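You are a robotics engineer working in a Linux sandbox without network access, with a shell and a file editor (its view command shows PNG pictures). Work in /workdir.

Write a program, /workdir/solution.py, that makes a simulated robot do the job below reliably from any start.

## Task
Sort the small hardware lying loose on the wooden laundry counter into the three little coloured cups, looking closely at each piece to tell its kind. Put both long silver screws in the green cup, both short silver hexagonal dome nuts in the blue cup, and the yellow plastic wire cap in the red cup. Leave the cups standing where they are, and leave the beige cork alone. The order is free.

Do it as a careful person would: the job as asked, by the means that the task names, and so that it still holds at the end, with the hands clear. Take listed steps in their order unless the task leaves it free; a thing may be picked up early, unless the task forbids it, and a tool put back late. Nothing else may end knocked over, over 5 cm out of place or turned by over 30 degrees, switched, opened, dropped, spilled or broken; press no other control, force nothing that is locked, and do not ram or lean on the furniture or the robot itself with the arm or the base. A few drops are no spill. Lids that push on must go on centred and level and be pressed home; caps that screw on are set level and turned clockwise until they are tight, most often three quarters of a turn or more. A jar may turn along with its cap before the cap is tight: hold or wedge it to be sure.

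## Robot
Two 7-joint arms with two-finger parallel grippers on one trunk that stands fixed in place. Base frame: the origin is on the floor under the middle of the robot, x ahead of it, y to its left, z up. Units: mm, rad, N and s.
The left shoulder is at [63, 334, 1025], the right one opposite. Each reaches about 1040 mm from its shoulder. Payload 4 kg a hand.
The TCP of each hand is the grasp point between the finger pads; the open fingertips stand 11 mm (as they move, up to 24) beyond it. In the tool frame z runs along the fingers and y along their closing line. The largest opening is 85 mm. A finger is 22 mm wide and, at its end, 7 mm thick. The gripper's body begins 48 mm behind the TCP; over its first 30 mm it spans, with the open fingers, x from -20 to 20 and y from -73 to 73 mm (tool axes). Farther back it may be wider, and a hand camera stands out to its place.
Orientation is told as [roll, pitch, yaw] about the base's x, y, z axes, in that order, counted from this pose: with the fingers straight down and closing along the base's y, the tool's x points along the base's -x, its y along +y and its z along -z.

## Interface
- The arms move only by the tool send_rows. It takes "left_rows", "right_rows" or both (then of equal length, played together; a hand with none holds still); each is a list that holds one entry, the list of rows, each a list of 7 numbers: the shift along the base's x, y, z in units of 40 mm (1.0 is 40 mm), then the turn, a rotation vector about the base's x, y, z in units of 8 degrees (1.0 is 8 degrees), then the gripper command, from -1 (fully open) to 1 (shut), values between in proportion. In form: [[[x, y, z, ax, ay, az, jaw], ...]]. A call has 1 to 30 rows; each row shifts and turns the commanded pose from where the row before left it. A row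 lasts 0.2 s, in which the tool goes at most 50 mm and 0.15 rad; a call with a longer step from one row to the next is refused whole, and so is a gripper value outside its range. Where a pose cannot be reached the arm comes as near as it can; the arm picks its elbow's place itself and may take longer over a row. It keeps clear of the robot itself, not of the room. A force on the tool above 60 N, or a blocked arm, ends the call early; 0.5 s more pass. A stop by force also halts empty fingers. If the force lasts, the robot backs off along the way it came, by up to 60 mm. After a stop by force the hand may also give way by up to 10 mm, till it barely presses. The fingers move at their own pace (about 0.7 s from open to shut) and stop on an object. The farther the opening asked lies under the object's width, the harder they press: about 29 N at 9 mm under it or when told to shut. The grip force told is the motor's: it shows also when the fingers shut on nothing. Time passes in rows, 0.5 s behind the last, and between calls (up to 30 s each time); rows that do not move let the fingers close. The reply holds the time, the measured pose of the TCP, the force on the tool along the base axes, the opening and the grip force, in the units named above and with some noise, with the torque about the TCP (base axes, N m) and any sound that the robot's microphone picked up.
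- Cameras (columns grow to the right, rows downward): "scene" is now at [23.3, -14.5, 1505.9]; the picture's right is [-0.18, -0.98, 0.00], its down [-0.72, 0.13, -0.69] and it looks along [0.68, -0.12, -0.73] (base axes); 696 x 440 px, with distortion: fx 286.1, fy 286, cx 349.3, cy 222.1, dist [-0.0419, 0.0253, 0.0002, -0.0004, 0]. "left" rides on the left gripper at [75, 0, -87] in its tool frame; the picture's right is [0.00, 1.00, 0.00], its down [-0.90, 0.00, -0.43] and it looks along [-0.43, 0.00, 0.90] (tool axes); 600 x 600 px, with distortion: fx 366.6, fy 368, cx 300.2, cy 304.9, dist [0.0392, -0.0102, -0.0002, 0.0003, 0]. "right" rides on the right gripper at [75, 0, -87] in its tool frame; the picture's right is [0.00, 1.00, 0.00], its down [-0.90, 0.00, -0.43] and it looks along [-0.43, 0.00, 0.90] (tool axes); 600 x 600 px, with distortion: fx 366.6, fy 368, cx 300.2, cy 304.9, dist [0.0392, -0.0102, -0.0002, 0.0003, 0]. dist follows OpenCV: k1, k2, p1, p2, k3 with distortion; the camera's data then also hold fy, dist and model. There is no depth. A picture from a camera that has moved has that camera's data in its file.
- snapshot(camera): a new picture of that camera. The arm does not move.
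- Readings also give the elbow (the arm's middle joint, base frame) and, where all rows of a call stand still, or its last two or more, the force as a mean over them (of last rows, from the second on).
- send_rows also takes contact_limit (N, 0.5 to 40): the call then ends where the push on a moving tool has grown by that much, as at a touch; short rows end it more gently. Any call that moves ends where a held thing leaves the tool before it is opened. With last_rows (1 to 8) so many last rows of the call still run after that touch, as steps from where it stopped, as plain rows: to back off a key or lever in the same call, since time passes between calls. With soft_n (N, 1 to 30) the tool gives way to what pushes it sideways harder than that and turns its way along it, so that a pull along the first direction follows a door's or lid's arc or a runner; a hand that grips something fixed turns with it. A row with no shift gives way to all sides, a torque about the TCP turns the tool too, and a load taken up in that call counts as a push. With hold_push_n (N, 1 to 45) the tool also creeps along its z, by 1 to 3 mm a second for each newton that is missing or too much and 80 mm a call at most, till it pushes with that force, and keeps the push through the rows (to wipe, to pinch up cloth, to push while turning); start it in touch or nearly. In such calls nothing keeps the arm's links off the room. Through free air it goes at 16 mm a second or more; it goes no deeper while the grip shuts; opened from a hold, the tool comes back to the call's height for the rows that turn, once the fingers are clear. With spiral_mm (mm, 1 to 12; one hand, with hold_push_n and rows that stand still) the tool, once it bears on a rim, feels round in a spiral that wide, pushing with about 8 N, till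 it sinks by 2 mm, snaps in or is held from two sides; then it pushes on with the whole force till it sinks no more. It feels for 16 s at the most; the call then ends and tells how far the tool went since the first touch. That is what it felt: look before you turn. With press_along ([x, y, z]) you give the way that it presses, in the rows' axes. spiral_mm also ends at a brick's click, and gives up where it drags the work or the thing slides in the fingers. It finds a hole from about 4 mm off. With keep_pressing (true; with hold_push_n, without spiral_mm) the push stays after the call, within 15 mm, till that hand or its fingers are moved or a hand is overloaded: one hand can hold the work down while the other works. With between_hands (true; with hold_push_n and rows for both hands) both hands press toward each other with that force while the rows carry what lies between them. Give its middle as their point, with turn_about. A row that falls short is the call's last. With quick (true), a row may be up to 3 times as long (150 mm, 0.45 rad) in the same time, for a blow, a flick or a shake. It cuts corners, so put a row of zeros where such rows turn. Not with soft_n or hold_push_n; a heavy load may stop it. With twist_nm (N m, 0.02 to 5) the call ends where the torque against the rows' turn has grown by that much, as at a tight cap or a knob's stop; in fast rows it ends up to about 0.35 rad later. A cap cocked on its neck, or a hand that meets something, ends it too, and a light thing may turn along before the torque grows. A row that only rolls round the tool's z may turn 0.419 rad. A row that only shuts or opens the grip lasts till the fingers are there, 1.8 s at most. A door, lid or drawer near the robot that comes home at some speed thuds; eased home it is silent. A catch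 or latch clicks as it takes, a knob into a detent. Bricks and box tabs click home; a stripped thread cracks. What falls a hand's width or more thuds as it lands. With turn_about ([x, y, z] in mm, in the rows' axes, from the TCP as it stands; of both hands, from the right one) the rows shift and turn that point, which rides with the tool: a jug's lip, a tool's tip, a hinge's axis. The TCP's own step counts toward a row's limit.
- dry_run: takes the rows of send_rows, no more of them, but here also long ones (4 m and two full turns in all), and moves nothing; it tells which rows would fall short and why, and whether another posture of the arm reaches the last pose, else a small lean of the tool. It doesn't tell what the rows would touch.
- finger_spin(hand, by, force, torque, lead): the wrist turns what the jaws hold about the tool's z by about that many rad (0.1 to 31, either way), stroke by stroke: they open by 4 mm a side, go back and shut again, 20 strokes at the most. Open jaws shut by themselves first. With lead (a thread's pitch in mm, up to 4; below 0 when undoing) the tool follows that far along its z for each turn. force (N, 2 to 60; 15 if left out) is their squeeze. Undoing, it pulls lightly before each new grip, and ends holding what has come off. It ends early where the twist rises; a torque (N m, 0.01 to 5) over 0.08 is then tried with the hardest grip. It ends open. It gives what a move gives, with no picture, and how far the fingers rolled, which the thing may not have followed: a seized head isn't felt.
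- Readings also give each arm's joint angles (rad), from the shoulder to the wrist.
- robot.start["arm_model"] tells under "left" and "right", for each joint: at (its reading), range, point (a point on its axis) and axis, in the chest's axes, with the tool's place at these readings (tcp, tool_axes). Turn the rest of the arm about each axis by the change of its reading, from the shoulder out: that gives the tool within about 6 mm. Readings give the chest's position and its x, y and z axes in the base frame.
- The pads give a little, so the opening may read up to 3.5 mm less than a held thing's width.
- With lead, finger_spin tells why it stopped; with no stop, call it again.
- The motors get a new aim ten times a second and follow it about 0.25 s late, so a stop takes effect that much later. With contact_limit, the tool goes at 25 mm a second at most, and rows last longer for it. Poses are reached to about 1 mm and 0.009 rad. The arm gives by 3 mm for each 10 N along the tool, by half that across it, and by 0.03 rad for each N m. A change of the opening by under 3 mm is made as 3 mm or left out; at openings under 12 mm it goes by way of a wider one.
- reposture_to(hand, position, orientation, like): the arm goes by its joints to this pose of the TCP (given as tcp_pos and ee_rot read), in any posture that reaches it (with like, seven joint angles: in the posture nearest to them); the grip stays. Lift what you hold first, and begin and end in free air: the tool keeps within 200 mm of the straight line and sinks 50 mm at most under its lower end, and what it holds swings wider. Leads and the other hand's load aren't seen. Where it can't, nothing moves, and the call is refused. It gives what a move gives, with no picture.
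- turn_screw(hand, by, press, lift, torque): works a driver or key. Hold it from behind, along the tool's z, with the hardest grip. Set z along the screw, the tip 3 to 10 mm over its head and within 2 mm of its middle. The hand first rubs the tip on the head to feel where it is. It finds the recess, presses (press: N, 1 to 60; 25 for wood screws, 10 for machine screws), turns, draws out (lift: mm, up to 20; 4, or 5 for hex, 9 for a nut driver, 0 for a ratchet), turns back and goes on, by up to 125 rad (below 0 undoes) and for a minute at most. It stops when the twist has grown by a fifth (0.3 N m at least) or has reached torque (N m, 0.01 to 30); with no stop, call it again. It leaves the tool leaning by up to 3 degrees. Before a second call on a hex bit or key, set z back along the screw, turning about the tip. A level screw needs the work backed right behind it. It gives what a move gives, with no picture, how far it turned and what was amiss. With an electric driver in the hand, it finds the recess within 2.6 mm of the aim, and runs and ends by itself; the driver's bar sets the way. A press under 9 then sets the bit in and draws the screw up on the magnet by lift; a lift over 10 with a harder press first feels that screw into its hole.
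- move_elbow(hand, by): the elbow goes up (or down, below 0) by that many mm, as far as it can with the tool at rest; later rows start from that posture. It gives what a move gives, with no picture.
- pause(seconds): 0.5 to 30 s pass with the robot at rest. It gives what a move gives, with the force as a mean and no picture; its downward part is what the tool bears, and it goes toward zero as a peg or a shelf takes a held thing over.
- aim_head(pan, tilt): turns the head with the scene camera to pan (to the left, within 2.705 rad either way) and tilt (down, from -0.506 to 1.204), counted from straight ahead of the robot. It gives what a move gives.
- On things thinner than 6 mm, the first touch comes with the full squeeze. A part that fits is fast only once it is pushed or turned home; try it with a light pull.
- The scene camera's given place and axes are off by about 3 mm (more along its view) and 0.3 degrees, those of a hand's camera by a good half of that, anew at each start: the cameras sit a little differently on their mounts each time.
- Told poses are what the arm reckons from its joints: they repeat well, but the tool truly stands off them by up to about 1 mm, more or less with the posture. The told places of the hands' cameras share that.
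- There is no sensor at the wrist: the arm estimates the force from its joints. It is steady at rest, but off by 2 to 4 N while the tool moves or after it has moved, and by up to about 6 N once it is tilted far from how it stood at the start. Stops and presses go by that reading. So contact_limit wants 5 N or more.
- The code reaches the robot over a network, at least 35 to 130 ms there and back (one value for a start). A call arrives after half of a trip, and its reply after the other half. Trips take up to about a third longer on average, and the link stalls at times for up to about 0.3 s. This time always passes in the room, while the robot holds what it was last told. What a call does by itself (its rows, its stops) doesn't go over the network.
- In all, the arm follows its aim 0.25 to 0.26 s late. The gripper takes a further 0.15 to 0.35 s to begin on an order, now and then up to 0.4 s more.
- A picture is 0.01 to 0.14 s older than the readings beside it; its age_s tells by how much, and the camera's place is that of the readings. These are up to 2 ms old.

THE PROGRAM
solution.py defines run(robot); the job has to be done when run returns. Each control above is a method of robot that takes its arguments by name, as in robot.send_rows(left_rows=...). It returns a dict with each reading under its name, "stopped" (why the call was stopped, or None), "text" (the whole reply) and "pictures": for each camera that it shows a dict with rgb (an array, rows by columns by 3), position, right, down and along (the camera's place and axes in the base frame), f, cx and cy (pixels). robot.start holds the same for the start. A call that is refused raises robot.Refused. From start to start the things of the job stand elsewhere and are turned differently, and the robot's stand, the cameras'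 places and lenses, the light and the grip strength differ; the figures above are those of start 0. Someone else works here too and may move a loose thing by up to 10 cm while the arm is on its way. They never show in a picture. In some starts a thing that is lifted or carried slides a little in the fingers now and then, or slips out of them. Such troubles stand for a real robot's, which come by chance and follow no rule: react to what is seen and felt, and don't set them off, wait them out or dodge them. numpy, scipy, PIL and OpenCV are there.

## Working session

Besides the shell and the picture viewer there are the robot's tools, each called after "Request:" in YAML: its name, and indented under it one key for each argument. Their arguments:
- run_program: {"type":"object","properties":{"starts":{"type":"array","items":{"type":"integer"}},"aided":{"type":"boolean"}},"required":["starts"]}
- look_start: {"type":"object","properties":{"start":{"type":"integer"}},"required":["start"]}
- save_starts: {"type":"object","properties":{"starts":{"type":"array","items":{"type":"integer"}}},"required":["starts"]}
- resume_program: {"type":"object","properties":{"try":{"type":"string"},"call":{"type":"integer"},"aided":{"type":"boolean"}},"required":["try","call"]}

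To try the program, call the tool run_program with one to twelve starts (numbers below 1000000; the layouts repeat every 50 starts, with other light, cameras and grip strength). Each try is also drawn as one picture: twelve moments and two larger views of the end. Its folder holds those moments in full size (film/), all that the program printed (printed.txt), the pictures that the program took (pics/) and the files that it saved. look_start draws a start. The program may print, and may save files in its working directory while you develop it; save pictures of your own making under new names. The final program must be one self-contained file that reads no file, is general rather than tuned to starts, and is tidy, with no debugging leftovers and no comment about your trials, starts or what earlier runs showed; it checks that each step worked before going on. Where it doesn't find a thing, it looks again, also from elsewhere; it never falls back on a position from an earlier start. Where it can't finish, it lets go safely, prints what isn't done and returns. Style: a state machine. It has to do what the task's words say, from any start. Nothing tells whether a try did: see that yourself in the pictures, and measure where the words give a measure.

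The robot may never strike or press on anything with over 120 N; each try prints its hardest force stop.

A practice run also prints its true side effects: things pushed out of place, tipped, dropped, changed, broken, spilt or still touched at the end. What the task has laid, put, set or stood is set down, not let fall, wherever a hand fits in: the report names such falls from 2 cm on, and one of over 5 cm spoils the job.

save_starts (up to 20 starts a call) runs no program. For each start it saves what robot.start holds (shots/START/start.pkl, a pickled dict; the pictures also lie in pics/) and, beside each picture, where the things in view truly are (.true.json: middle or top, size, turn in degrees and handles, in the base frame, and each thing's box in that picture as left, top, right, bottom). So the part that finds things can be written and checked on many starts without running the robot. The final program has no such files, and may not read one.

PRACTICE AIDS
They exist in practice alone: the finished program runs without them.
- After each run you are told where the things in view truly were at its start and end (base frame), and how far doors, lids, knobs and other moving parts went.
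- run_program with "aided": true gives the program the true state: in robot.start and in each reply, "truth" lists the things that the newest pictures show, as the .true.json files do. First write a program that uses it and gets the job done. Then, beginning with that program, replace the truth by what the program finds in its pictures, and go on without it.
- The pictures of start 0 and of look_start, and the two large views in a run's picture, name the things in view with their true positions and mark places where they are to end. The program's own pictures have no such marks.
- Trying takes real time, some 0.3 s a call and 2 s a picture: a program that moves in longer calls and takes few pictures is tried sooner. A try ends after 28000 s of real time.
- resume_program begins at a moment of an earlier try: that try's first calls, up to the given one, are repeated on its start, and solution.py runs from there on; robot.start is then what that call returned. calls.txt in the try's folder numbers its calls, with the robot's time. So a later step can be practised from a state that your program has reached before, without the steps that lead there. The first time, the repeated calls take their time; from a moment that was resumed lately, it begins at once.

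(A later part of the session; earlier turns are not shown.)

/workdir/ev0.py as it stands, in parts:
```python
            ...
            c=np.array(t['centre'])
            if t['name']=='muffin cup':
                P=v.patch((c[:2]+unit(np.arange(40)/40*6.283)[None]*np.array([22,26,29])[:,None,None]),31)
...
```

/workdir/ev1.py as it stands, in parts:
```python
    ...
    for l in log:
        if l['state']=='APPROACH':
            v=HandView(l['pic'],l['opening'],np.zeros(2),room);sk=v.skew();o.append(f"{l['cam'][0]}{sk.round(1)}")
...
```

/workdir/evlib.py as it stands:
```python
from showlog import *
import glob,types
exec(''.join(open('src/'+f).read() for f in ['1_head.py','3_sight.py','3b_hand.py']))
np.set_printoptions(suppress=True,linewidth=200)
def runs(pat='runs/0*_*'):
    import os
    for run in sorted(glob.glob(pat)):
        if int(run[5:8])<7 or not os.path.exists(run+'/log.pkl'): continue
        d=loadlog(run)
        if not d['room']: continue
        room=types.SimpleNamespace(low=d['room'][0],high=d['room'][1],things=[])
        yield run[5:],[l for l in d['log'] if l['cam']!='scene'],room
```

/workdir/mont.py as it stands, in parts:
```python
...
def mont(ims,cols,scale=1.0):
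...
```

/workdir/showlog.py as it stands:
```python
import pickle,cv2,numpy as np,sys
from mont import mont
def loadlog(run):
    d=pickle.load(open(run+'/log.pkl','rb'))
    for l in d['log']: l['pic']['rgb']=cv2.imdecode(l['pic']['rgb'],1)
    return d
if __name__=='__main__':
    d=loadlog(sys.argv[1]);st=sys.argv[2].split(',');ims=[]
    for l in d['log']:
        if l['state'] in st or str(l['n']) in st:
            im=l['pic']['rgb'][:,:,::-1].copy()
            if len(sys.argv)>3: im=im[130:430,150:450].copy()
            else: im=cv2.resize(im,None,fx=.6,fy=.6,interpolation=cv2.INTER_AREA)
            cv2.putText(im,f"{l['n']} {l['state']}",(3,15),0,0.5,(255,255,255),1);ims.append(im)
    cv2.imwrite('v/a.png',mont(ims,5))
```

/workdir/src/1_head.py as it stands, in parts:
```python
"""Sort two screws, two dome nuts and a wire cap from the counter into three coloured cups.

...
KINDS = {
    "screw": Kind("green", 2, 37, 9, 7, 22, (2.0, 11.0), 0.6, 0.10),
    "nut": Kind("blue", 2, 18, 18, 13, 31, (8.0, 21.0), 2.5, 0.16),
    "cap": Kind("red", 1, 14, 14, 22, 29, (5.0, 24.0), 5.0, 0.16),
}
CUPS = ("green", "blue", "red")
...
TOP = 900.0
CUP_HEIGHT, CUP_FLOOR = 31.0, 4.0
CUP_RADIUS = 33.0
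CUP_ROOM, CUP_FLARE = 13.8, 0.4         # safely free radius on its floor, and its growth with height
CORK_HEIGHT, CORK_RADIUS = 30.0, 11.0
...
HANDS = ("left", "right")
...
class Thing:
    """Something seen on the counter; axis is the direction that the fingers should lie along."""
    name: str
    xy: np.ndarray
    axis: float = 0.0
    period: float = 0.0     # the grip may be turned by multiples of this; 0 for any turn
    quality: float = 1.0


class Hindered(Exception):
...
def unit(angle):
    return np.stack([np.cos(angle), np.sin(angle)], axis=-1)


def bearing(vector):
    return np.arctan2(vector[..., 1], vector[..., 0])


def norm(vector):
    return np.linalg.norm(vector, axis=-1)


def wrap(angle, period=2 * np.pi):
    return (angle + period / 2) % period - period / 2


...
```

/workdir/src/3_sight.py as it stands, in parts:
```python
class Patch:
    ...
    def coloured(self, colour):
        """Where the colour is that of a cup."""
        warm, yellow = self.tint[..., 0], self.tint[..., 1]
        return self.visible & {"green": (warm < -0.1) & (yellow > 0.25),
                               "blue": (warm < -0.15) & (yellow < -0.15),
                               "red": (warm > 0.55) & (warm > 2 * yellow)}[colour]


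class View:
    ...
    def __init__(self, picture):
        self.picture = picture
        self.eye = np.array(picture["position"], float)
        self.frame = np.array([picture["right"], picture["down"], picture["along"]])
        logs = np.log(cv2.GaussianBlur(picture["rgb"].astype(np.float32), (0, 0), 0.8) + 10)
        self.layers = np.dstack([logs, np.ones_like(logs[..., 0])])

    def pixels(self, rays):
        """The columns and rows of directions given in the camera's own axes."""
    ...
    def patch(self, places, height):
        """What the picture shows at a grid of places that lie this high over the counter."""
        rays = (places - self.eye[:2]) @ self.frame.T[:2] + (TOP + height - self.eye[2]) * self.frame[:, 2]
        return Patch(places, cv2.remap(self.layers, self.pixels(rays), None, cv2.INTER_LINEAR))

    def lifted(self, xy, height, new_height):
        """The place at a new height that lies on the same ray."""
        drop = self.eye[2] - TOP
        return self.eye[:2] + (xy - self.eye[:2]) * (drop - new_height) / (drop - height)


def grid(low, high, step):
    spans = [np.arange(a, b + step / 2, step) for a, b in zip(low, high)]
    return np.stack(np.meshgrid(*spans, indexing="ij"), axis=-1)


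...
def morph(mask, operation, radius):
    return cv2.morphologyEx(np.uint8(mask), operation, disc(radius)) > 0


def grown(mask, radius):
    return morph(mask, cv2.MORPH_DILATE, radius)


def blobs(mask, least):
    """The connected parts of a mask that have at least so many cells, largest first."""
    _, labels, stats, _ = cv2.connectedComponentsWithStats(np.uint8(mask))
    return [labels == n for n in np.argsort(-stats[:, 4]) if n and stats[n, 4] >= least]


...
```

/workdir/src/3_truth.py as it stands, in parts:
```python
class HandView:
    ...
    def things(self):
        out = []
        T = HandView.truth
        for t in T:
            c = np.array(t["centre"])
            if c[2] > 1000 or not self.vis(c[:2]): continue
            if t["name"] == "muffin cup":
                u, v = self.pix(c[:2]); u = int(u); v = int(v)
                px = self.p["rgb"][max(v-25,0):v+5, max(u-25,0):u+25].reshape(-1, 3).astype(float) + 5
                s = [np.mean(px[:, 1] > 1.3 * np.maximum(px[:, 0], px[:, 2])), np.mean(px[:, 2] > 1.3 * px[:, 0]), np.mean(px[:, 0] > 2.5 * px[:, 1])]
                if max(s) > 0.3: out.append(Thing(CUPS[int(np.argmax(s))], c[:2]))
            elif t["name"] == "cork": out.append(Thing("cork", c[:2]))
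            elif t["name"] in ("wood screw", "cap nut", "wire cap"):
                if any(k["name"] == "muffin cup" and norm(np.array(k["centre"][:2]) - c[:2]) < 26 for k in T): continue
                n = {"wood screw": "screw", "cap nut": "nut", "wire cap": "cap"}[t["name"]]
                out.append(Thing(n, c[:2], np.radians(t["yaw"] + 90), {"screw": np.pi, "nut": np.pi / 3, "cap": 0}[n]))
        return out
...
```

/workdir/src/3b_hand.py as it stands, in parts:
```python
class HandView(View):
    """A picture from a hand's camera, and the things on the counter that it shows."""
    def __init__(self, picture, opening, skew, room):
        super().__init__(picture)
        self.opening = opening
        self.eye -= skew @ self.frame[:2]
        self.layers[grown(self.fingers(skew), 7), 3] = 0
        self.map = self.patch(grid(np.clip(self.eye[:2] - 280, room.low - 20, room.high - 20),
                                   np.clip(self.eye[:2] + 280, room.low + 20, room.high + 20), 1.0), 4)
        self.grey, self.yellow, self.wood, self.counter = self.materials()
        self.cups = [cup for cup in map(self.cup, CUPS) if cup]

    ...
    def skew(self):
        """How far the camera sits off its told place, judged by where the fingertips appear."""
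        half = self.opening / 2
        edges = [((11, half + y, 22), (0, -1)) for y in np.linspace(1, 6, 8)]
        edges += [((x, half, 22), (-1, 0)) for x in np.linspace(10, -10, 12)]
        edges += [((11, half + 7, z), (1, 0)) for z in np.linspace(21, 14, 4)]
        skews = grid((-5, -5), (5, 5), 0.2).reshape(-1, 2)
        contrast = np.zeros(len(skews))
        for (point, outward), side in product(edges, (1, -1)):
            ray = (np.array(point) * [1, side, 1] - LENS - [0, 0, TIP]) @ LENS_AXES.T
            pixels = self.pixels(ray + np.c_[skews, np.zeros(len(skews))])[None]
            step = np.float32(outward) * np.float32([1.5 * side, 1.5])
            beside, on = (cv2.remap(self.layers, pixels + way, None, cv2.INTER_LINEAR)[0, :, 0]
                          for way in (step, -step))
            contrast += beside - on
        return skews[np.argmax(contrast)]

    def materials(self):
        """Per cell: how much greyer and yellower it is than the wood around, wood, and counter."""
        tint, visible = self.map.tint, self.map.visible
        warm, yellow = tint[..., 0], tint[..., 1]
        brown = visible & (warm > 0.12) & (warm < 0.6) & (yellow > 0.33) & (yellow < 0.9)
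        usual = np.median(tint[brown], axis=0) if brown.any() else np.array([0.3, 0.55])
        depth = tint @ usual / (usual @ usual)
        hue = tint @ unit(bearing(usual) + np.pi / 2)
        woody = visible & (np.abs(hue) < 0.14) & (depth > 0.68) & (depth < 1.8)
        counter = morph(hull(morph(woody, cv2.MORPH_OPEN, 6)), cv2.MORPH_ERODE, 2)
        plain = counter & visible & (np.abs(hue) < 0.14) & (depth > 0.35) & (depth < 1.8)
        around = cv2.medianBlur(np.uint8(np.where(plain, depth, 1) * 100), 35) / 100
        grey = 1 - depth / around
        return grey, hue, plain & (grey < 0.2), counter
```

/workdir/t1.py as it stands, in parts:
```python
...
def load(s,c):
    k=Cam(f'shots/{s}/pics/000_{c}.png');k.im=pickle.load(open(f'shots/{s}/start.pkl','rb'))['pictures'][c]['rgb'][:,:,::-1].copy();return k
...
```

View /workdir/v/a.png

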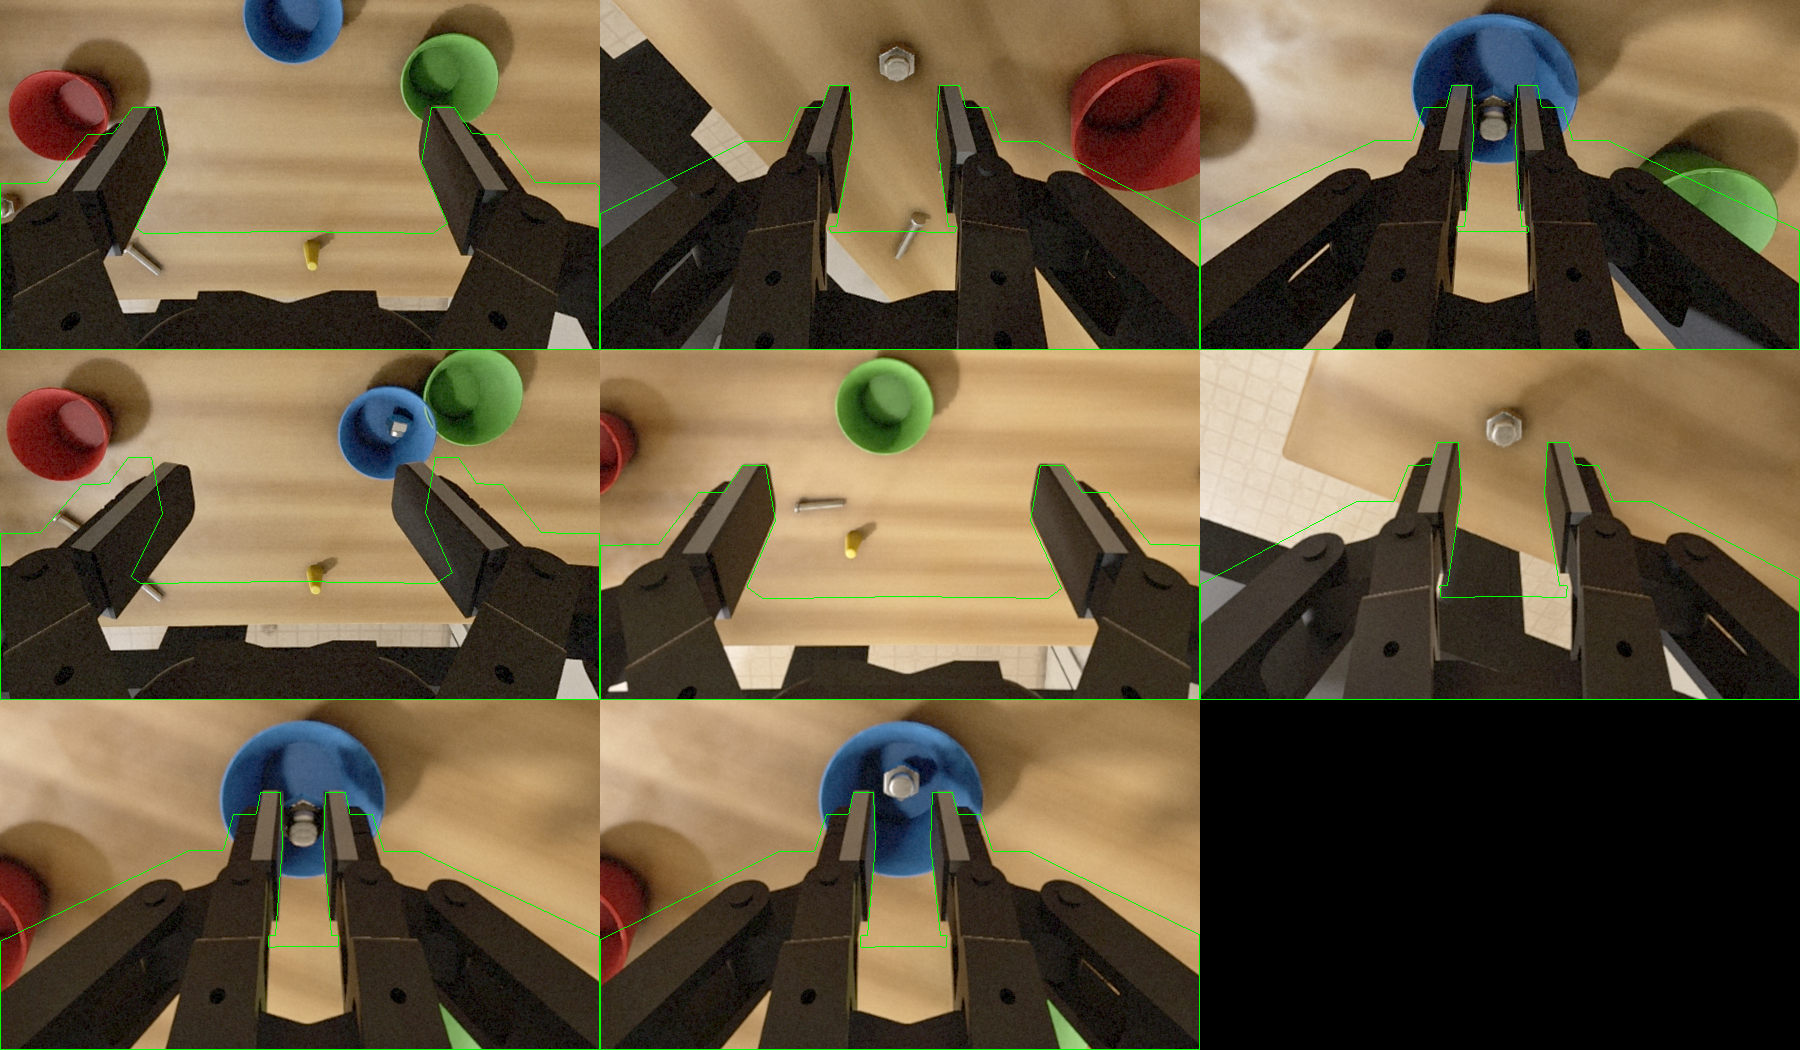

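```bash
cd /workdir; cat >> src/3b_hand.py <<'E'

    def cup(self, colour):
        """The cup of this colour, fitted to its outline; the quality is the share of it seen."""
        best = None
        for blob in blobs(self.map.coloured(colour), 500)[:3]:
            xy = self.lifted(self.map.places[blob].mean(axis=0), 4, CUP_HEIGHT)
            patch = self.patch(grid(xy - 75, xy + 75, 0.5), CUP_HEIGHT)
            shape = morph(patch.coloured(colour), cv2.MORPH_CLOSE, 2)
            outlines, _ = cv2.findContours(np.uint8(shape), cv2.RETR_EXTERNAL, cv2.CHAIN_APPROX_NONE)
            if not outlines:
                continue
            columns, rows = max(outlines, key=cv2.contourArea)[::3, 0].T
            edge = patch.places[rows, columns][~grown(~patch.visible, 3)[rows, columns]]
            if len(edge) < 30:
                continue
            for span, step, slack in ((30, 2, 3), (2.5, 0.25, 1.2)):
                tries = grid(xy - span, xy + span, step).reshape(-1, 2)
                xy = tries[np.argmin(np.minimum(np.abs(self.off_cup(edge, tries[:, None])), slack).sum(axis=1))]
            fits = np.abs(self.off_cup(edge, xy)) < 1.5
            share = len(np.unique(np.floor(bearing(edge[fits] - xy) / np.pi * 18))) / 36
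            filled = shape[patch.visible & (norm(patch.places - xy) < CUP_RADIUS)]
            if share > 0.3 and fits.mean() > 0.5 and filled.mean() > 0.6 and (not best or share > best.quality):
                best = Thing(colour, xy, quality=share)
        return best

    def off_cup(self, places, xy):
        """How far places at rim height lie outside the outline of a cup that stands at xy."""
        drop = self.eye[2] - TOP
        return np.min([norm(places - self.lifted(xy, height, CUP_HEIGHT))
                       - np.interp(height, (0, CUP_HEIGHT), (CUP_FOOT, CUP_RADIUS))
                       * (drop - CUP_HEIGHT) / (drop - height)
                       for height in np.linspace(0, CUP_HEIGHT, 5)], axis=0)

    def under_cups(self, margin):
        rims = self.lifted(self.map.places, 4, CUP_HEIGHT)
        return np.any([self.off_cup(rims, cup.xy) < margin for cup in self.cups]
                      or [np.zeros_like(self.wood)], axis=0)

    def pieces(self):
        """The hardware that lies loose on the wood."""
        ground = self.counter & self.map.visible & ~self.under_cups(2)
        metal = ground & (self.grey > 0.16) & (np.abs(self.yellow) < 0.2)
        plastic = ground & (self.yellow > 0.17) & (self.map.tint[..., 0] > -0.08)
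        foreign = ground & ~self.wood & ~grown(metal | plastic, 1)
        found = []
        for mask, strong, tell in ((metal, self.grey > 0.3, self.metal_piece),
                                   (plastic, self.yellow > 0.26, self.cap)):
            for blob in blobs(morph(mask, cv2.MORPH_CLOSE, 2), 45):
                around = grown(blob, 5) & ~grown(blob, 1)
                if (blob.sum() < 900 and np.sum(blob & strong) > 15 and self.map.visible[grown(blob, 2)].all()
                        and np.sum(around & foreign) < 12 and np.mean(self.wood[around]) > 0.45):
                    found.append(tell(blob))
        return [piece for piece in found if piece]

    def spread(self, blob, height):
        """The middle, long direction, length and width of a blob that lies at this height."""
        places = self.lifted(self.map.places[blob], 4, height)
        axis = bearing(np.linalg.eigh(np.cov(places.T))[1][:, 1])
        sides = np.array([unit(axis), unit(axis + np.pi / 2)])
        low, high = np.percentile(places @ sides.T, (1.5, 98.5), axis=0)
        return (low + high) / 2 @ sides, axis, *(high - low + 1)

    def metal_piece(self, blob):
        """Tells a long, thin screw from a short, six-sided nut."""
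        xy, axis, length, width = self.spread(blob, 4)
        if 27 < length < 47 and width < 13:
            return Thing("screw", xy, axis, np.pi, dbg=(length, width, blob.sum(), self.grey[blob].mean()))
        xy, _, length, width = self.spread(blob, 9)
        if length < 25 and width > 9.5:
            patch = self.patch(grid(xy - 12, xy + 12, 0.3), 8)
            ring = np.abs(norm(patch.places - xy) - 8.7) < 2
            slopes = [np.gradient(layer) for layer in (patch.light, 2 * patch.tint.sum(axis=-1))]
            slopes = np.concatenate([(x + 1j * y)[ring] for x, y in slopes])
            flats = np.sum(np.abs(slopes) ** 1.5 * np.exp(6j * np.angle(slopes)))
            return Thing("nut", xy, np.angle(flats) / 6 + np.pi / 2, np.pi / 3, dbg=(length, width, blob.sum(), self.grey[blob].mean()))
        return None

    def cap(self, blob):
        """The wire cap; if it looks long it may be lying, and is to be gripped across."""
        xy, axis, length, width = self.spread(blob, 8)
        if 9 < width < 19 and length < 38:
            return Thing("cap", xy, axis, np.pi * (length > 1.35 * width), dbg=(length, width, blob.sum(), self.yellow[blob].mean()))
        return None

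    def cork(self):
        """The cork: as brown as the counter, but with a sharp, round top."""
        rim = self.patch(grid(self.map.places[0, 0], self.map.places[-1, -1], 1.0), CORK_HEIGHT)
        x, y = np.gradient(rim.light)
        slopes = (x + 1j * y) ** 2 / (x ** 2 + y ** 2 + 0.03 ** 2) * ~grown(~rim.visible, 2)
        offsets = grid((-13, -13), (13, 13), 1.0)
        ring = np.exp(-(norm(offsets) - CORK_RADIUS) ** 2 / 0.8)
        ring = ring / ring.sum() * np.exp(2j * bearing(offsets))
        score = cv2.filter2D(slopes.real, -1, ring.real) + cv2.filter2D(slopes.imag, -1, ring.imag)
        brown = np.abs(rim.tint - self.usual).max(axis=-1) < 0.22
        score *= morph(brown & rim.visible, cv2.MORPH_ERODE, 9)
        best = np.unravel_index(np.argmax(score), score.shape)
        return Thing("cork", rim.places[best], quality=score[best])
E
python3 - <<'E'
def sub(f,a,b):
    s=open(f).read(); assert s.count(a)==1,(f,a,s.count(a)); open(f,'w').write(s.replace(a,b))
sub('src/1_head.py','CUP_RADIUS = 33.0\n','CUP_RADIUS, CUP_FOOT = 33.0, 19.0\n')
sub('src/1_head.py','    quality: float = 1.0\n','    quality: float = 1.0\n    dbg: tuple = ()  # DEV\n')
sub('src/3b_hand.py','        usual = np.median','        usual = self.usual = np.median')
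E
cat > ev2.py <<'E'
from evlib import *
import sys,time
N={'wood screw':'screw','cap nut':'nut','wire cap':'cap','muffin cup':'cup','cork':'cork'}
rec=[]
for name,log,room in runs(sys.argv[1] if len(sys.argv)>1 else 'runs/0*_*'):
    sk={h:np.zeros(2) for h in HANDS}
    for l in log:
        if l['state']=='APPROACH' and l['opening']<40: sk[l['cam']]=HandView(l['pic'],l['opening'],np.zeros(2),room).skew()
    corks=[t for l in log for t in l['truth'] or [] if t['name']=='cork'][:1]
    for l in log:
        if not l['truth']: continue
        v=HandView(l['pic'],l['opening'],sk[l['cam']],room)
        found=v.cups+(v.pieces() if l['opening']>21 and l['state'] not in('CARRY','RELEASE') else [])+([v.cork()] if l['opening']>80 else [])
        found=[f for f in found if f]
        T=[t for t in l['truth'] if t['name'] in N and t['name']!='cork' and t['centre'][2]<1000]+corks
        used=set()
        for t in T:
            k=N[t['name']];c=np.array(t['centre'])
            if k in KINDS and (l['state'] in('CARRY','RELEASE') or any(u['name']=='muffin cup' and norm(np.array(u['centre'][:2])-c[:2])<26 for u in T)): continue
            if k=='cork' and l['opening']<80: continue
            r={'screw':23,'cup':20}.get(k,14)
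            vis=v.patch(c[:2]+unit(np.arange(12)/12*6.283)[None]*np.array([r/2,r])[:,None,None],{'cup':31,'cork':30}.get(k,6)).visible.all()
            m=[f for f in found if (f.name==k or k=='cup' and f.name in CUPS) and norm(f.xy-c[:2])<8]
            ang=np.degrees(np.arctan2(norm(c[:2]-v.eye[:2]),v.eye[2]-TOP))
            e=dict(run=name,n=l['n'],state=l['state'],kind=k,vis=vis,ang=ang,c=c,got=bool(m),cam=l['cam'])
            if m:
                f=m[0];used.add(id(f));d=f.xy-c[:2];rt=v.frame[0,:2]/norm(v.frame[0,:2])
                e.update(err=np.array([d@rt,d@[rt[1],-rt[0]]]),q=f.quality,dbg=f.dbg,yaw=np.degrees(wrap(f.axis-np.radians(t['yaw']+90),f.period)) if f.period and k!='cap' else 0)
            rec.append(e)
        for f in found:
            if id(f) not in used: rec.append(dict(run=name,n=l['n'],state=l['state'],kind='false '+f.name,c=f.xy,q=f.quality,dbg=f.dbg))
pickle.dump(rec,open('v/rec.pkl','wb'))
E
cat > ev3.py <<'E'
import pickle,numpy as np
np.set_printoptions(suppress=True,linewidth=200,precision=2)
rec=pickle.load(open('v/rec.pkl','rb'))
for k in('screw','nut','cap','cup','cork'):
    for st in('SURVEY','INSPECT','APPROACH','CARRY','RELEASE'):
        R=[r for r in rec if r['kind']==k and r['state']==st and (st=='SURVEY' or r['ang']<(15 if st=='INSPECT' else 32))]
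        G=[r for r in R if r['got']];V=[r for r in R if r['vis']]
        if not G: continue
        E=np.array([r['err'] for r in G]);Y=np.array([r['yaw'] for r in G])
        print(k,st,f"got {sum(r['got'] for r in V)}/{len(V)} all {len(G)}/{len(R)} err",E.mean(0),E.std(0),abs(E).max(0),f"yaw {Y.mean():.1f} {Y.std():.1f} {abs(Y).max():.0f}",
          'dbg',*(np.percentile([r['dbg'] for r in G],[0,100],axis=0).T if G[0]['dbg'] else [np.percentile([r['q'] for r in G],[0,10,50])]))
print('missed',[(r['run'],r['n'],r['kind'],int(r['ang'])) for r in rec if r.get('vis') and not r['got'] and r['kind']!='cork'][:60])
for r in [r for r in rec if r['kind'].startswith('false') and r['kind']!='false cork'][:40]: print(r['run'],r['n'],r['state'],r['kind'],r['c'].round(),round(r['q'],2),np.array(r['dbg']))
q=[r['q'] for r in rec if r['kind']=='false cork']
if q:print('false cork',len(q),np.percentile(q,[50,90,99,100]))
E
time python3 ev2.py; python3 ev3.py
```

```text
screw SURVEY got 33/40 all 33/133 err [-0.44 -0.53] [1.19 0.59] [3.14 2.12] yaw 0.2 1.5 3 dbg [34.77 40.29] [5.66 8.8 ] [157. 290.] [0.35 0.7 ]
screw INSPECT got 29/29 all 29/29 err [-0.31 -0.62] [0.62 0.52] [1.46 2.14] yaw 0.4 0.6 2 dbg [35.7  37.97] [5.61 8.87] [167. 277.] [0.41 0.68]
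screw APPROACH got 1/1 all 20/28 err [ 0.17 -0.19] [0.58 0.76] [1.29 2.19] yaw 0.5 0.6 2 dbg [30.44 39.88] [6. 8.] [155. 247.] [0.46 0.64]
nut SURVEY got 28/35 all 28/156 err [-0.05 -0.07] [1.3  1.14] [3.12 2.52] yaw 0.4 1.1 2 dbg [16.11 18.63] [14.61 16.64] [208. 251.] [0.46 0.56]
nut INSPECT got 38/38 all 38/38 err [ 0.37 -0.39] [1.16 0.48] [2.01 1.78] yaw 0.8 4.8 29 dbg [14.19 18.14] [10.56 16.95] [134. 254.] [0.47 0.57]
nut APPROACH got 23/28 all 23/29 err [-0.35 -1.7 ] [1.06 0.8 ] [3.68 2.82] yaw -0.2 0.8 2 dbg [15.5 17. ] [15.46 16.44] [220. 246.] [0.47 0.59]
cap SURVEY got 13/15 all 13/78 err [ 0.06 -0.5 ] [1.17 0.36] [2.72 1.13] yaw 0.0 0.0 0 dbg [12.74 23.32] [11.07 14.12] [135. 240.] [0.32 0.4 ]
cap INSPECT got 16/17 all 16/17 err [-0.33 -0.31] [0.62 0.78] [1.23 1.71] yaw 0.0 0.0 0 dbg [11.95 23.56] [11.71 13.78] [117. 273.] [0.3  0.37]
cap APPROACH got 12/13 all 12/13 err [-0.06 -0.63] [0.46 0.4 ] [0.83 1.09] yaw 0.0 0.0 0 dbg [16.95 21.45] [11.58 13.38] [175. 250.] [0.3  0.43]
cup SURVEY got 34/34 all 58/234 err [ 0.51 -1.06] [2.05 1.2 ] [4.35 4.  ] yaw 0.0 0.0 0 dbg [0.31 0.43 0.75]
cup INSPECT got 3/3 all 3/3 err [-0.86 -1.3 ] [0.86 0.54] [1.93 1.8 ] yaw 0.0 0.0 0 dbg [1. 1. 1.]
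cup APPROACH got 6/6 all 15/22 err [-0.2 -1.3] [0.81 0.59] [2.04 2.06] yaw 0.0 0.0 0 dbg [0.31 0.42 0.5 ]
cup CARRY got 3/3 all 63/69 err [ 0.41 -1.17] [0.91 0.54] [2.27 2.33] yaw 0.0 0.0 0 dbg [0.33 0.42 0.56]
cup RELEASE got 0/0 all 23/26 err [ 0.53 -1.35] [0.59 0.53] [1.42 2.09] yaw 0.0 0.0 0 dbg [0.36 0.43 0.58]
cork SURVEY got 10/14 all 10/78 err [-0.45  0.52] [1.95 2.56] [3.  5.2] yaw 0.0 0.0 0 dbg [0.31 0.33 0.53]
cork INSPECT got 2/2 all 2/2 err [-3.5 -2. ] [0.9 1. ] [4.4  3.01] yaw 0.0 0.0 0 dbg [0.37 0.38 0.44]
missed [('007_start19', 95, 'nut', 11), ('008_start10', 8, 'nut', 35), ('008_start10', 12, 'screw', 22), ('008_start10', 77, 'nut', 26), ('008_start11', 12, 'screw', 26), ('008_start11', 14, 'screw', 32), ('008_start12', 12, 'cap', 3), ('008_start12', 18, 'cap', 17), ('008_start12', 35, 'cup', 4), ('008_start12', 54, 'cup', 19), ('008_start12', 73, 'cup', 36), ('008_start12', 92, 'cup', 36), ('008_start2', 8, 'nut', 24), ('008_start2', 96, 'nut', 27), ('008_start25', 96, 'cap', 26), ('009_start1', 6, 'screw', 30), ('009_start1', 10, 'nut', 28), ('009_start10', 8, 'nut', 35), ('009_start10', 12, 'screw', 21), ('009_start10', 20, 'nut', 12), ('009_start12', 10, 'nut', 30), ('009_start12', 12, 'cap', 3), ('009_start12', 38, 'cap', 0), ('009_start2', 8, 'nut', 24), ('009_start2', 100, 'nut', 27), ('009_start25', 8, 'nut', 16), ('009_start3', 12, 'screw', 31), ('009_start3', 14, 'screw', 29)]
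007_start19 6 SURVEY false screw [ 483. -369.] 1.0 [29.36  4.69 77.    0.39]
007_start19 93 INSPECT false screw [ 819. -219.] 1.0 [30.67  8.88 92.    0.32]
007_start19 105 RECOVER false screw [ 819. -219.] 1.0 [30.28  8.08 85.    0.33]
007_start19 107 INSPECT false screw [ 820. -219.] 1.0 [29.81  8.28 89.    0.32]
008_start10 6 SURVEY false screw [ 445. -376.] 1.0 [ 35.44   5.65 114.     0.42]
008_start10 16 SURVEY false nut [651. 233.] 1.0 [ 19.82  11.28 113.     0.31]
008_start11 96 INSPECT false screw [ 560. -497.] 1.0 [ 44.24  12.26 395.     0.52]
008_start12 14 SURVEY false screw [460. 232.] 1.0 [ 28.05   9.33 122.     0.26]
008_start12 104 CARRY false blue [ 681. -113.] 0.33 []
008_start25 14 SURVEY false screw [402.  29.] 1.0 [43.55  4.03 98.    0.2 ]
008_start25 20 APPROACH false screw [417. 103.] 1.0 [ 29.78   8.22 107.     0.24]
008_start25 56 INSPECT false screw [ 563. -253.] 1.0 [ 30.08   8.31 192.     1.4 ]
008_start25 113 INSPECT false screw [ 606. -352.] 1.0 [30.17  6.75 67.    0.27]
008_start27 8 SURVEY false nut [ 545. -318.] 1.0 [ 15.6   11.07 106.     0.27]
008_start27 18 INSPECT false screw [320. 150.] 1.0 [37.91  7.17 89.    0.24]
008_start27 96 APPROACH false screw [ 573. -580.] 1.0 [34.99  3.34 75.    0.38]
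009_start1 6 SURVEY false screw [ 481. -250.] 1.0 [ 30.97  12.82 169.     0.25]
009_start1 8 SURVEY false nut [ 648. -247.] 1.0 [ 20.44  16.93 203.     0.35]
009_start1 14 SURVEY false screw [453. 112.] 1.0 [35.32  3.08 48.    0.31]
009_start1 18 INSPECT false nut [597. 199.] 1.0 [ 21.53  15.02 170.     0.31]
009_start1 36 CONFIRM false nut [510.  99.] 1.0 [ 22.34   9.77 175.     0.24]
009_start1 60 APPROACH false screw [499.  60.] 1.0 [ 29.16  11.93 133.     0.22]
009_start10 6 SURVEY false screw [ 445. -377.] 1.0 [ 33.41   6.51 120.     0.43]
009_start10 16 SURVEY false nut [650. 233.] 1.0 [ 20.44  11.34 113.     0.31]
009_start12 14 SURVEY false screw [459. 227.] 1.0 [ 35.06   7.7  111.     0.26]
009_start2 76 CONFIRM false screw [456.  90.] 1.0 [31.08  3.04 62.    0.31]
009_start2 76 CONFIRM false screw [456.   9.] 1.0 [34.32  2.17 57.    0.29]
009_start25 14 SURVEY false screw [402.  29.] 1.0 [ 46.32   5.67 195.     0.21]
009_start25 38 INSPECT false screw [ 627. -199.] 1.0 [ 27.47   5.77 107.     1.29]
009_start25 60 APPROACH false screw [426.  26.] 1.0 [ 46.15  11.12 266.     0.22]
009_start3 18 INSPECT false nut [729. 151.] 1.0 [ 20.67  11.93 169.     0.32]
009_start3 20 INSPECT false nut [729. 151.] 1.0 [ 21.53  12.73 167.     0.32]
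009_start3 22 INSPECT false nut [729. 151.] 1.0 [ 21.01  11.88 166.     0.32]
009_start3 24 INSPECT false nut [727. 152.] 1.0 [ 21.93  13.3  176.     0.33]
009_start3 24 INSPECT false screw [ 978. -134.] 1.0 [ 29.14  10.63 149.     0.53]
009_start3 26 INSPECT false nut [729. 151.] 1.0 [ 21.48  12.77 170.     0.32]
009_start3 28 INSPECT false nut [730. 151.] 1.0 [ 20.99  11.82 169.     0.31]
009_start3 30 INSPECT false nut [729. 151.] 1.0 [ 21.21  12.14 166.     0.32]
009_start3 32 INSPECT false nut [729. 151.] 1.0 [ 21.21  12.49 168.     0.32]
009_start3 34 INSPECT false nut [729. 151.] 1.0 [ 21.69  11.99 169.     0.32]
false cork 183 [0.32 0.43 0.53 0.55]
real	1m28.390s
user	1m24.822s
sys	0m3.436s
```

```bash
cd /workdir; cat > ev4.py <<'E'
from evlib import *
import sys
rec=pickle.load(open('v/rec.pkl','rb'));mode=sys.argv[1]
if mode=='miss': S=[r for r in rec if r.get('vis') and not r['got'] and r['kind'] in KINDS]
elif mode=='false': S=[r for r in rec if r['kind'].startswith('false') and r['kind']!='false cork']
else: S=[r for r in rec if eval(mode)]
seen=set();ims=[];cache={}
for r in S:
    key=(r['run'].split('_')[1],r['kind'],tuple(np.round(r['c'][:2]/10)),r['state'])
    if key in seen: continue
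    seen.add(key)
    if r['run'] not in cache: cache={r['run']:next(runs('runs/'+r['run']))}
    _,log,room=cache[r['run']];l=[l for l in log if l['n']==r['n']][0]
    v=HandView(l['pic'],l['opening'],np.zeros(2),room);c=np.array(r['c'][:2],float)
    G=grid(c-35,c+35,.5)[::-1,::-1];v.layers,L=np.dstack([np.log(l['pic']['rgb']+10.),v.layers[...,3]]).astype(np.float32),v.layers
    rays=(G-v.eye[:2])@v.frame.T[:2]+(TOP+4-v.eye[2])*v.frame[:,2]
    im=cv2.remap(l['pic']['rgb'],v.pixels(rays),None,1)[:,:,::-1].copy()
    idx=(G-v.map.places[0,0]).astype(np.float32)[...,::-1].copy()
    m=np.dstack([np.clip(v.grey*400,0,255),np.clip(v.yellow*600,0,255),(~v.counter)*90+(~v.map.visible)*90]).astype(np.uint8)
    cv2.putText(im,f"{r['run'].replace('start','')} {r['n']} {r['kind'][-5:]}",(2,10),0,0.38,(255,255,255),1)
    ims.append(np.hstack([im,cv2.remap(m,idx,None,0)]))
    if len(ims)>=42:break
cv2.imwrite('v/'+(sys.argv[2] if len(sys.argv)>2 else 'a')+'.png',mont(ims,6))
E
python3 ev4.py miss a; python3 ev4.py false b; python3 -c "
import cv2,numpy as np
cv2.imwrite('v/a.png',np.vstack([cv2.imread('v/a.png'),np.full((10,1692,3),255,np.uint8),cv2.imread('v/b.png')]))"
```

```text
(no output)
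```

View /workdir/v/a.png

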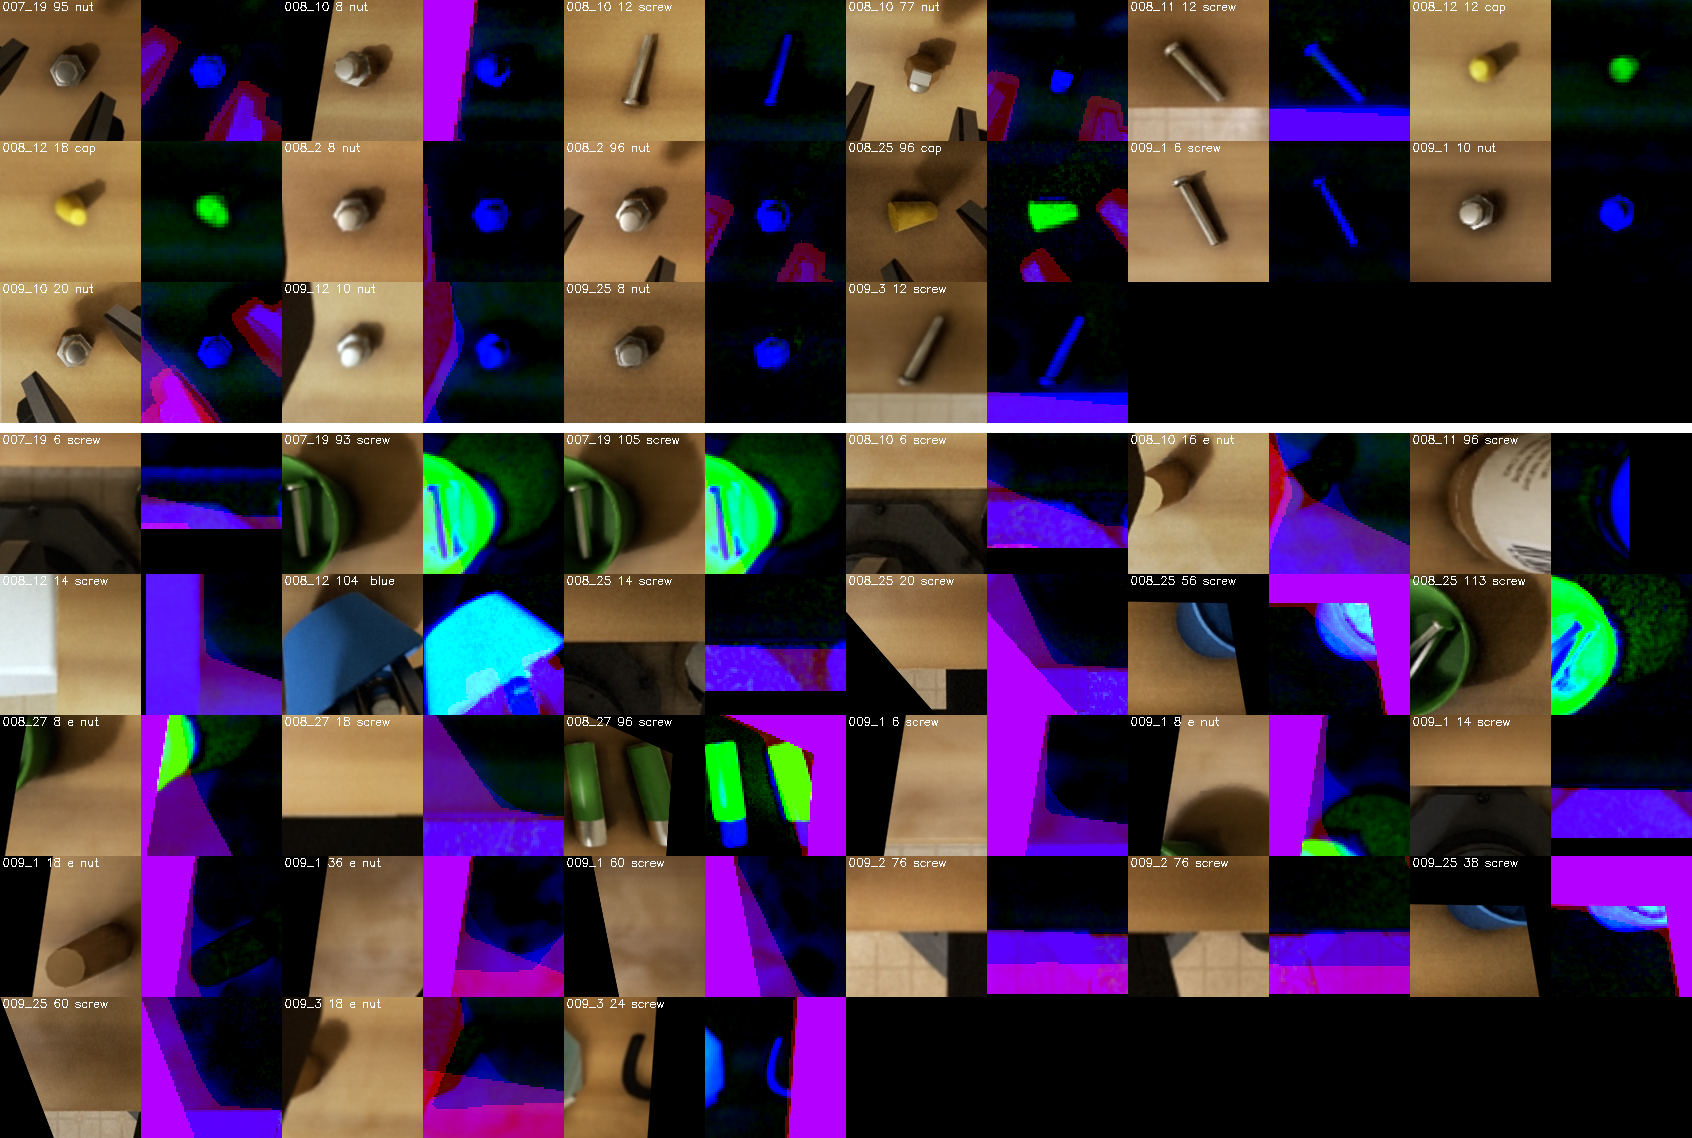

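```bash
cd /workdir; python3 - <<'E'
import re
s=open('src/3b_hand.py').read()
a=s.index('    def materials(self):');b=s.index('    def cup(self, colour):')
s=s[:a]+'''    def materials(self):
        """Per cell: how much greyer and how much yellower it is than its surroundings, and if it is wood."""
        warm, yellow = np.moveaxis(self.map.tint, -1, 0)
        brown = self.map.visible & (warm > 0.12) & (warm < 0.6) & (yellow > 0.33) & (yellow < 0.9)
        usual = np.median(self.map.tint[brown], axis=0) if brown.any() else np.array([0.3, 0.55])
        depth = self.map.tint @ usual / (usual @ usual)
        hue = self.map.tint @ unit(bearing(usual) + np.pi / 2)
        grey = 1 - depth / np.maximum(local_median(depth), 0.4)
        wood = self.map.visible & (hue > -0.25) & (hue < 0.17) & (depth > 0.4) & (depth < 2.2) & (grey < 0.25)
        return grey, hue - np.clip(local_median(hue), -0.1, 0.1), wood

    def counter(self, room):
        """The cells that show the counter's top, with its front edge taken from this picture."""
        x, y = np.moveaxis(self.map.places, -1, 0)
        between = self.map.visible & (y > room.low[1] + 5) & (y < room.high[1] - 5)
        steps = np.clip(np.gradient(self.map.tint.sum(axis=-1), axis=0), -0.1, 0.1)
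        steps = np.sum(steps * between, axis=1) * (np.abs(x[:, 0] - room.low[0]) < 20)
        front = x[np.argmax(steps), 0] if steps.max() > 1.5 else room.low[0]
        return between & (x > front + 2)

'''+s[b:]
s=s.replace("self.grey, self.yellow, self.wood, self.counter = self.materials()\n","self.map.visible[[0, -1]] = self.map.visible[:, [0, -1]] = False\n        self.grey, self.yellow, self.wood = self.materials()\n        self.top = self.counter(room)\n")
a=s.index('    def pieces(self):');b=s.index('    def spread(self')
s=s[:a]+'''    def pieces(self):
        """The hardware that lies loose, with wood all round it."""
        ground = self.top & ~self.under_cups(2.5)
        metal = ground & (self.grey > 0.2) & (np.abs(self.yellow) < 0.2)
        plastic = ground & (self.yellow > 0.13) & (self.map.tint[..., 0] > -0.08)
        found = []
        for mask, tell in ((metal, self.metal_piece), (plastic, self.cap)):
            for blob in blobs(morph(mask, cv2.MORPH_CLOSE, 1), 50, 900):
                around = grown(blob, 6) & ~grown(blob, 2)
                wood = around & ground & self.wood
                if (self.map.visible[grown(blob, 1)].all() and wood.sum() > 0.4 * around.sum()
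                        and wood.sum() > 0.9 * np.sum(around & ground & ~metal & ~plastic)
                        and np.percentile(self.map.light[blob], 90) > np.median(self.map.light[wood]) - 0.5):
                    found.append(tell(blob))
        return [piece for piece in found if piece]

'''+s[b:]
s=s.replace('''        xy, axis, length, width = self.spread(blob, 4)
        if 27 < length < 47 and width < 13:''','''        if np.percentile(self.grey[blob], 75) < 0.38:
            return None
        xy, axis, length, width = self.spread(blob, 4)
        if 28 < length < 46 and 3.5 < width < 12:''')
s=s.replace("if length < 25 and width > 9.5:","if length < 23 and width > max(7.5, length / 2):")
s=s.replace("if 9 < width < 19 and length < 38:","if 9 < width < 19 and length < 36 and np.percentile(self.yellow[blob], 75) > 0.2:")
s=s.replace("self.grey[blob].mean()","np.percentile(self.grey[blob], 75)").replace("self.yellow[blob].mean()","np.percentile(self.yellow[blob], 75)")
s=s.replace("brown = np.abs(rim.tint - self.usual).max(axis=-1) < 0.22","brown = np.abs(rim.tint - np.median(self.map.tint[self.wood], axis=0)).max(axis=-1) < 0.22")
s=s.replace("((11, half + y, 22), (0, -1))","((10.5, half + y, 21.3), (0, -1))").replace("((x, half, 22), (-1, 0))","((x, half, 21.3), (-1, 0))").replace("((11, half + 7, z), (1, 0))","((10.5, half + 7, z), (1, 0))")
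s=s.replace("share > 0.3 and","share > 0.22 and")
open('src/3b_hand.py','w').write(s)
s=open('src/3_sight.py').read()
a=s.index('def blobs(')
s=s[:a]+'''def blobs(mask, least, most=np.inf):
    """The connected parts of a mask whose number of cells lies in a range, largest first."""
    _, labels, stats, _ = cv2.connectedComponentsWithStats(np.uint8(mask))
    return [labels == n for n in np.argsort(-stats[:, 4]) if n and least <= stats[n, 4] <= most]


def local_median(values):
    return cv2.medianBlur(np.uint8(np.clip(values * 80 + 80.5, 0, 255)), 35) / 80 - 1
'''
s=s.replace('''        self.layers = np.dstack([logs, np.ones_like(logs[..., 0])])
''','''        self.layers = np.dstack([logs, np.pad(np.ones_like(logs[1:-1, 1:-1, 0]), 1)])
''').replace("None, cv2.INTER_LINEAR))","None, cv2.INTER_LINEAR,\n                                       borderMode=cv2.BORDER_REPLICATE))")
open('src/3_sight.py','w').write(s)
E
sed -i 's/(~v.counter)/(~v.top)/' ev4.py
cat > evall.sh <<'E'
python3 ev2.py "${1:-runs/0*_*}"; python3 ev3.py | cut -c1-400;python3 ev4.py miss a; python3 ev4.py false b; python3 -c "
import cv2,numpy as np
cv2.imwrite('v/a.png',np.vstack([cv2.imread('v/a.png'),np.full((10,1692,3),255,np.uint8),cv2.imread('v/b.png')]))"
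E
sed -i 's/^cv2.imwrite(.v\/.+/ims=ims or [np.zeros((141,282,3),np.uint8)]\n&/' ev4.py
bash evall.sh
```

```text
screw SURVEY got 40/40 all 41/133 err [-0.39  0.09] [1.48 0.67] [3.67 1.65] yaw 0.4 1.6 3 dbg [34.87 39.76] [5.22 8.3 ] [147. 272.] [0.41 0.97]
screw INSPECT got 29/29 all 29/29 err [-0.34  0.06] [0.57 0.54] [1.41 1.39] yaw 0.3 0.6 2 dbg [35.39 37.57] [5.3  8.16] [157. 262.] [0.53 0.93]
screw APPROACH got 1/1 all 24/28 err [0.11 0.57] [0.6  0.72] [1.45 1.84] yaw 0.4 0.5 1 dbg [34.23 39.53] [3.87 7.17] [ 82. 223.] [0.43 0.89]
nut SURVEY got 34/34 all 36/156 err [0.   0.34] [1.16 1.29] [2.83 3.09] yaw -0.2 2.4 10 dbg [15.58 17.93] [12.96 16.86] [175. 242.] [0.55 0.95]
nut INSPECT got 38/38 all 38/38 err [0.4 0.1] [1.15 0.46] [2.04 1.25] yaw 0.8 4.9 30 dbg [13.74 17.76] [10.14 16.45] [127. 246.] [0.55 0.69]
nut APPROACH got 28/28 all 28/29 err [-0.36 -0.77] [0.96 0.87] [3.56 2.02] yaw 0.2 2.7 14 dbg [12.27 16.83] [10.27 16.2 ] [105. 238.] [0.58 0.77]
cap SURVEY got 15/15 all 15/78 err [0.17 0.12] [1.12 0.53] [2.73 1.03] yaw 0.0 0.0 0 dbg [13.11 24.18] [11.58 14.79] [128. 265.] [0.33 0.48]
cap INSPECT got 17/17 all 17/17 err [-0.1   0.19] [0.5  0.62] [0.91 1.54] yaw 0.0 0.0 0 dbg [12.43 23.85] [12.14 14.47] [126. 296.] [0.34 0.44]
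cap APPROACH got 13/13 all 13/13 err [-0.1   0.16] [0.41 0.41] [0.8  0.76] yaw 0.0 0.0 0 dbg [17.58 23.9 ] [12.29 13.6 ] [192. 286.] [0.33 0.5 ]
cup SURVEY got 33/33 all 64/234 err [ 0.43 -0.41] [2.01 1.17] [4.79 3.61] yaw 0.0 0.0 0 dbg [0.25 0.31 0.72]
cup INSPECT got 3/3 all 3/3 err [-0.84 -0.55] [0.78 0.55] [1.89 0.97] yaw 0.0 0.0 0 dbg [1. 1. 1.]
cup APPROACH got 6/6 all 15/22 err [-0.32 -0.55] [0.86 0.51] [2.14 1.31] yaw 0.0 0.0 0 dbg [0.28 0.42 0.53]
cup CARRY got 3/3 all 63/69 err [ 0.35 -0.44] [0.74 0.52] [1.93 1.61] yaw 0.0 0.0 0 dbg [0.33 0.44 0.58]
cup RELEASE got 0/0 all 25/26 err [ 0.49 -0.55] [0.57 0.47] [1.44 1.28] yaw 0.0 0.0 0 dbg [0.36 0.42 0.56]
cork SURVEY got 10/14 all 10/78 err [-0.41  1.52] [2.19 2.48] [3.4 6. ] yaw 0.0 0.0 0 dbg [0.31 0.33 0.54]
cork INSPECT got 2/2 all 2/2 err [-3.5 -1.5] [0.9 0.5] [4.4  2.01] yaw 0.0 0.0 0 dbg [0.38 0.39 0.44]
missed [('008_start12', 35, 'cup', 4), ('008_start12', 54, 'cup', 19), ('008_start12', 73, 'cup', 36), ('008_start12', 92, 'cup', 36), ('009_start1', 40, 'cap', 49)]
007_start19 93 INSPECT false screw [ 821. -219.] 1.0 [28.93  7.72 62.    0.4 ]
008_start10 35 CONFIRM false blue [805.  92.] 0.22 []
008_start2 94 INSPECT false screw [ 567. -539.] 1.0 [ 30.91   8.01 154.     0.59]
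009_start2 98 INSPECT false screw [ 566. -540.] 1.0 [ 31.38   8.36 162.     0.58]
false cork 183 [0.32 0.42 0.53 0.55]
```

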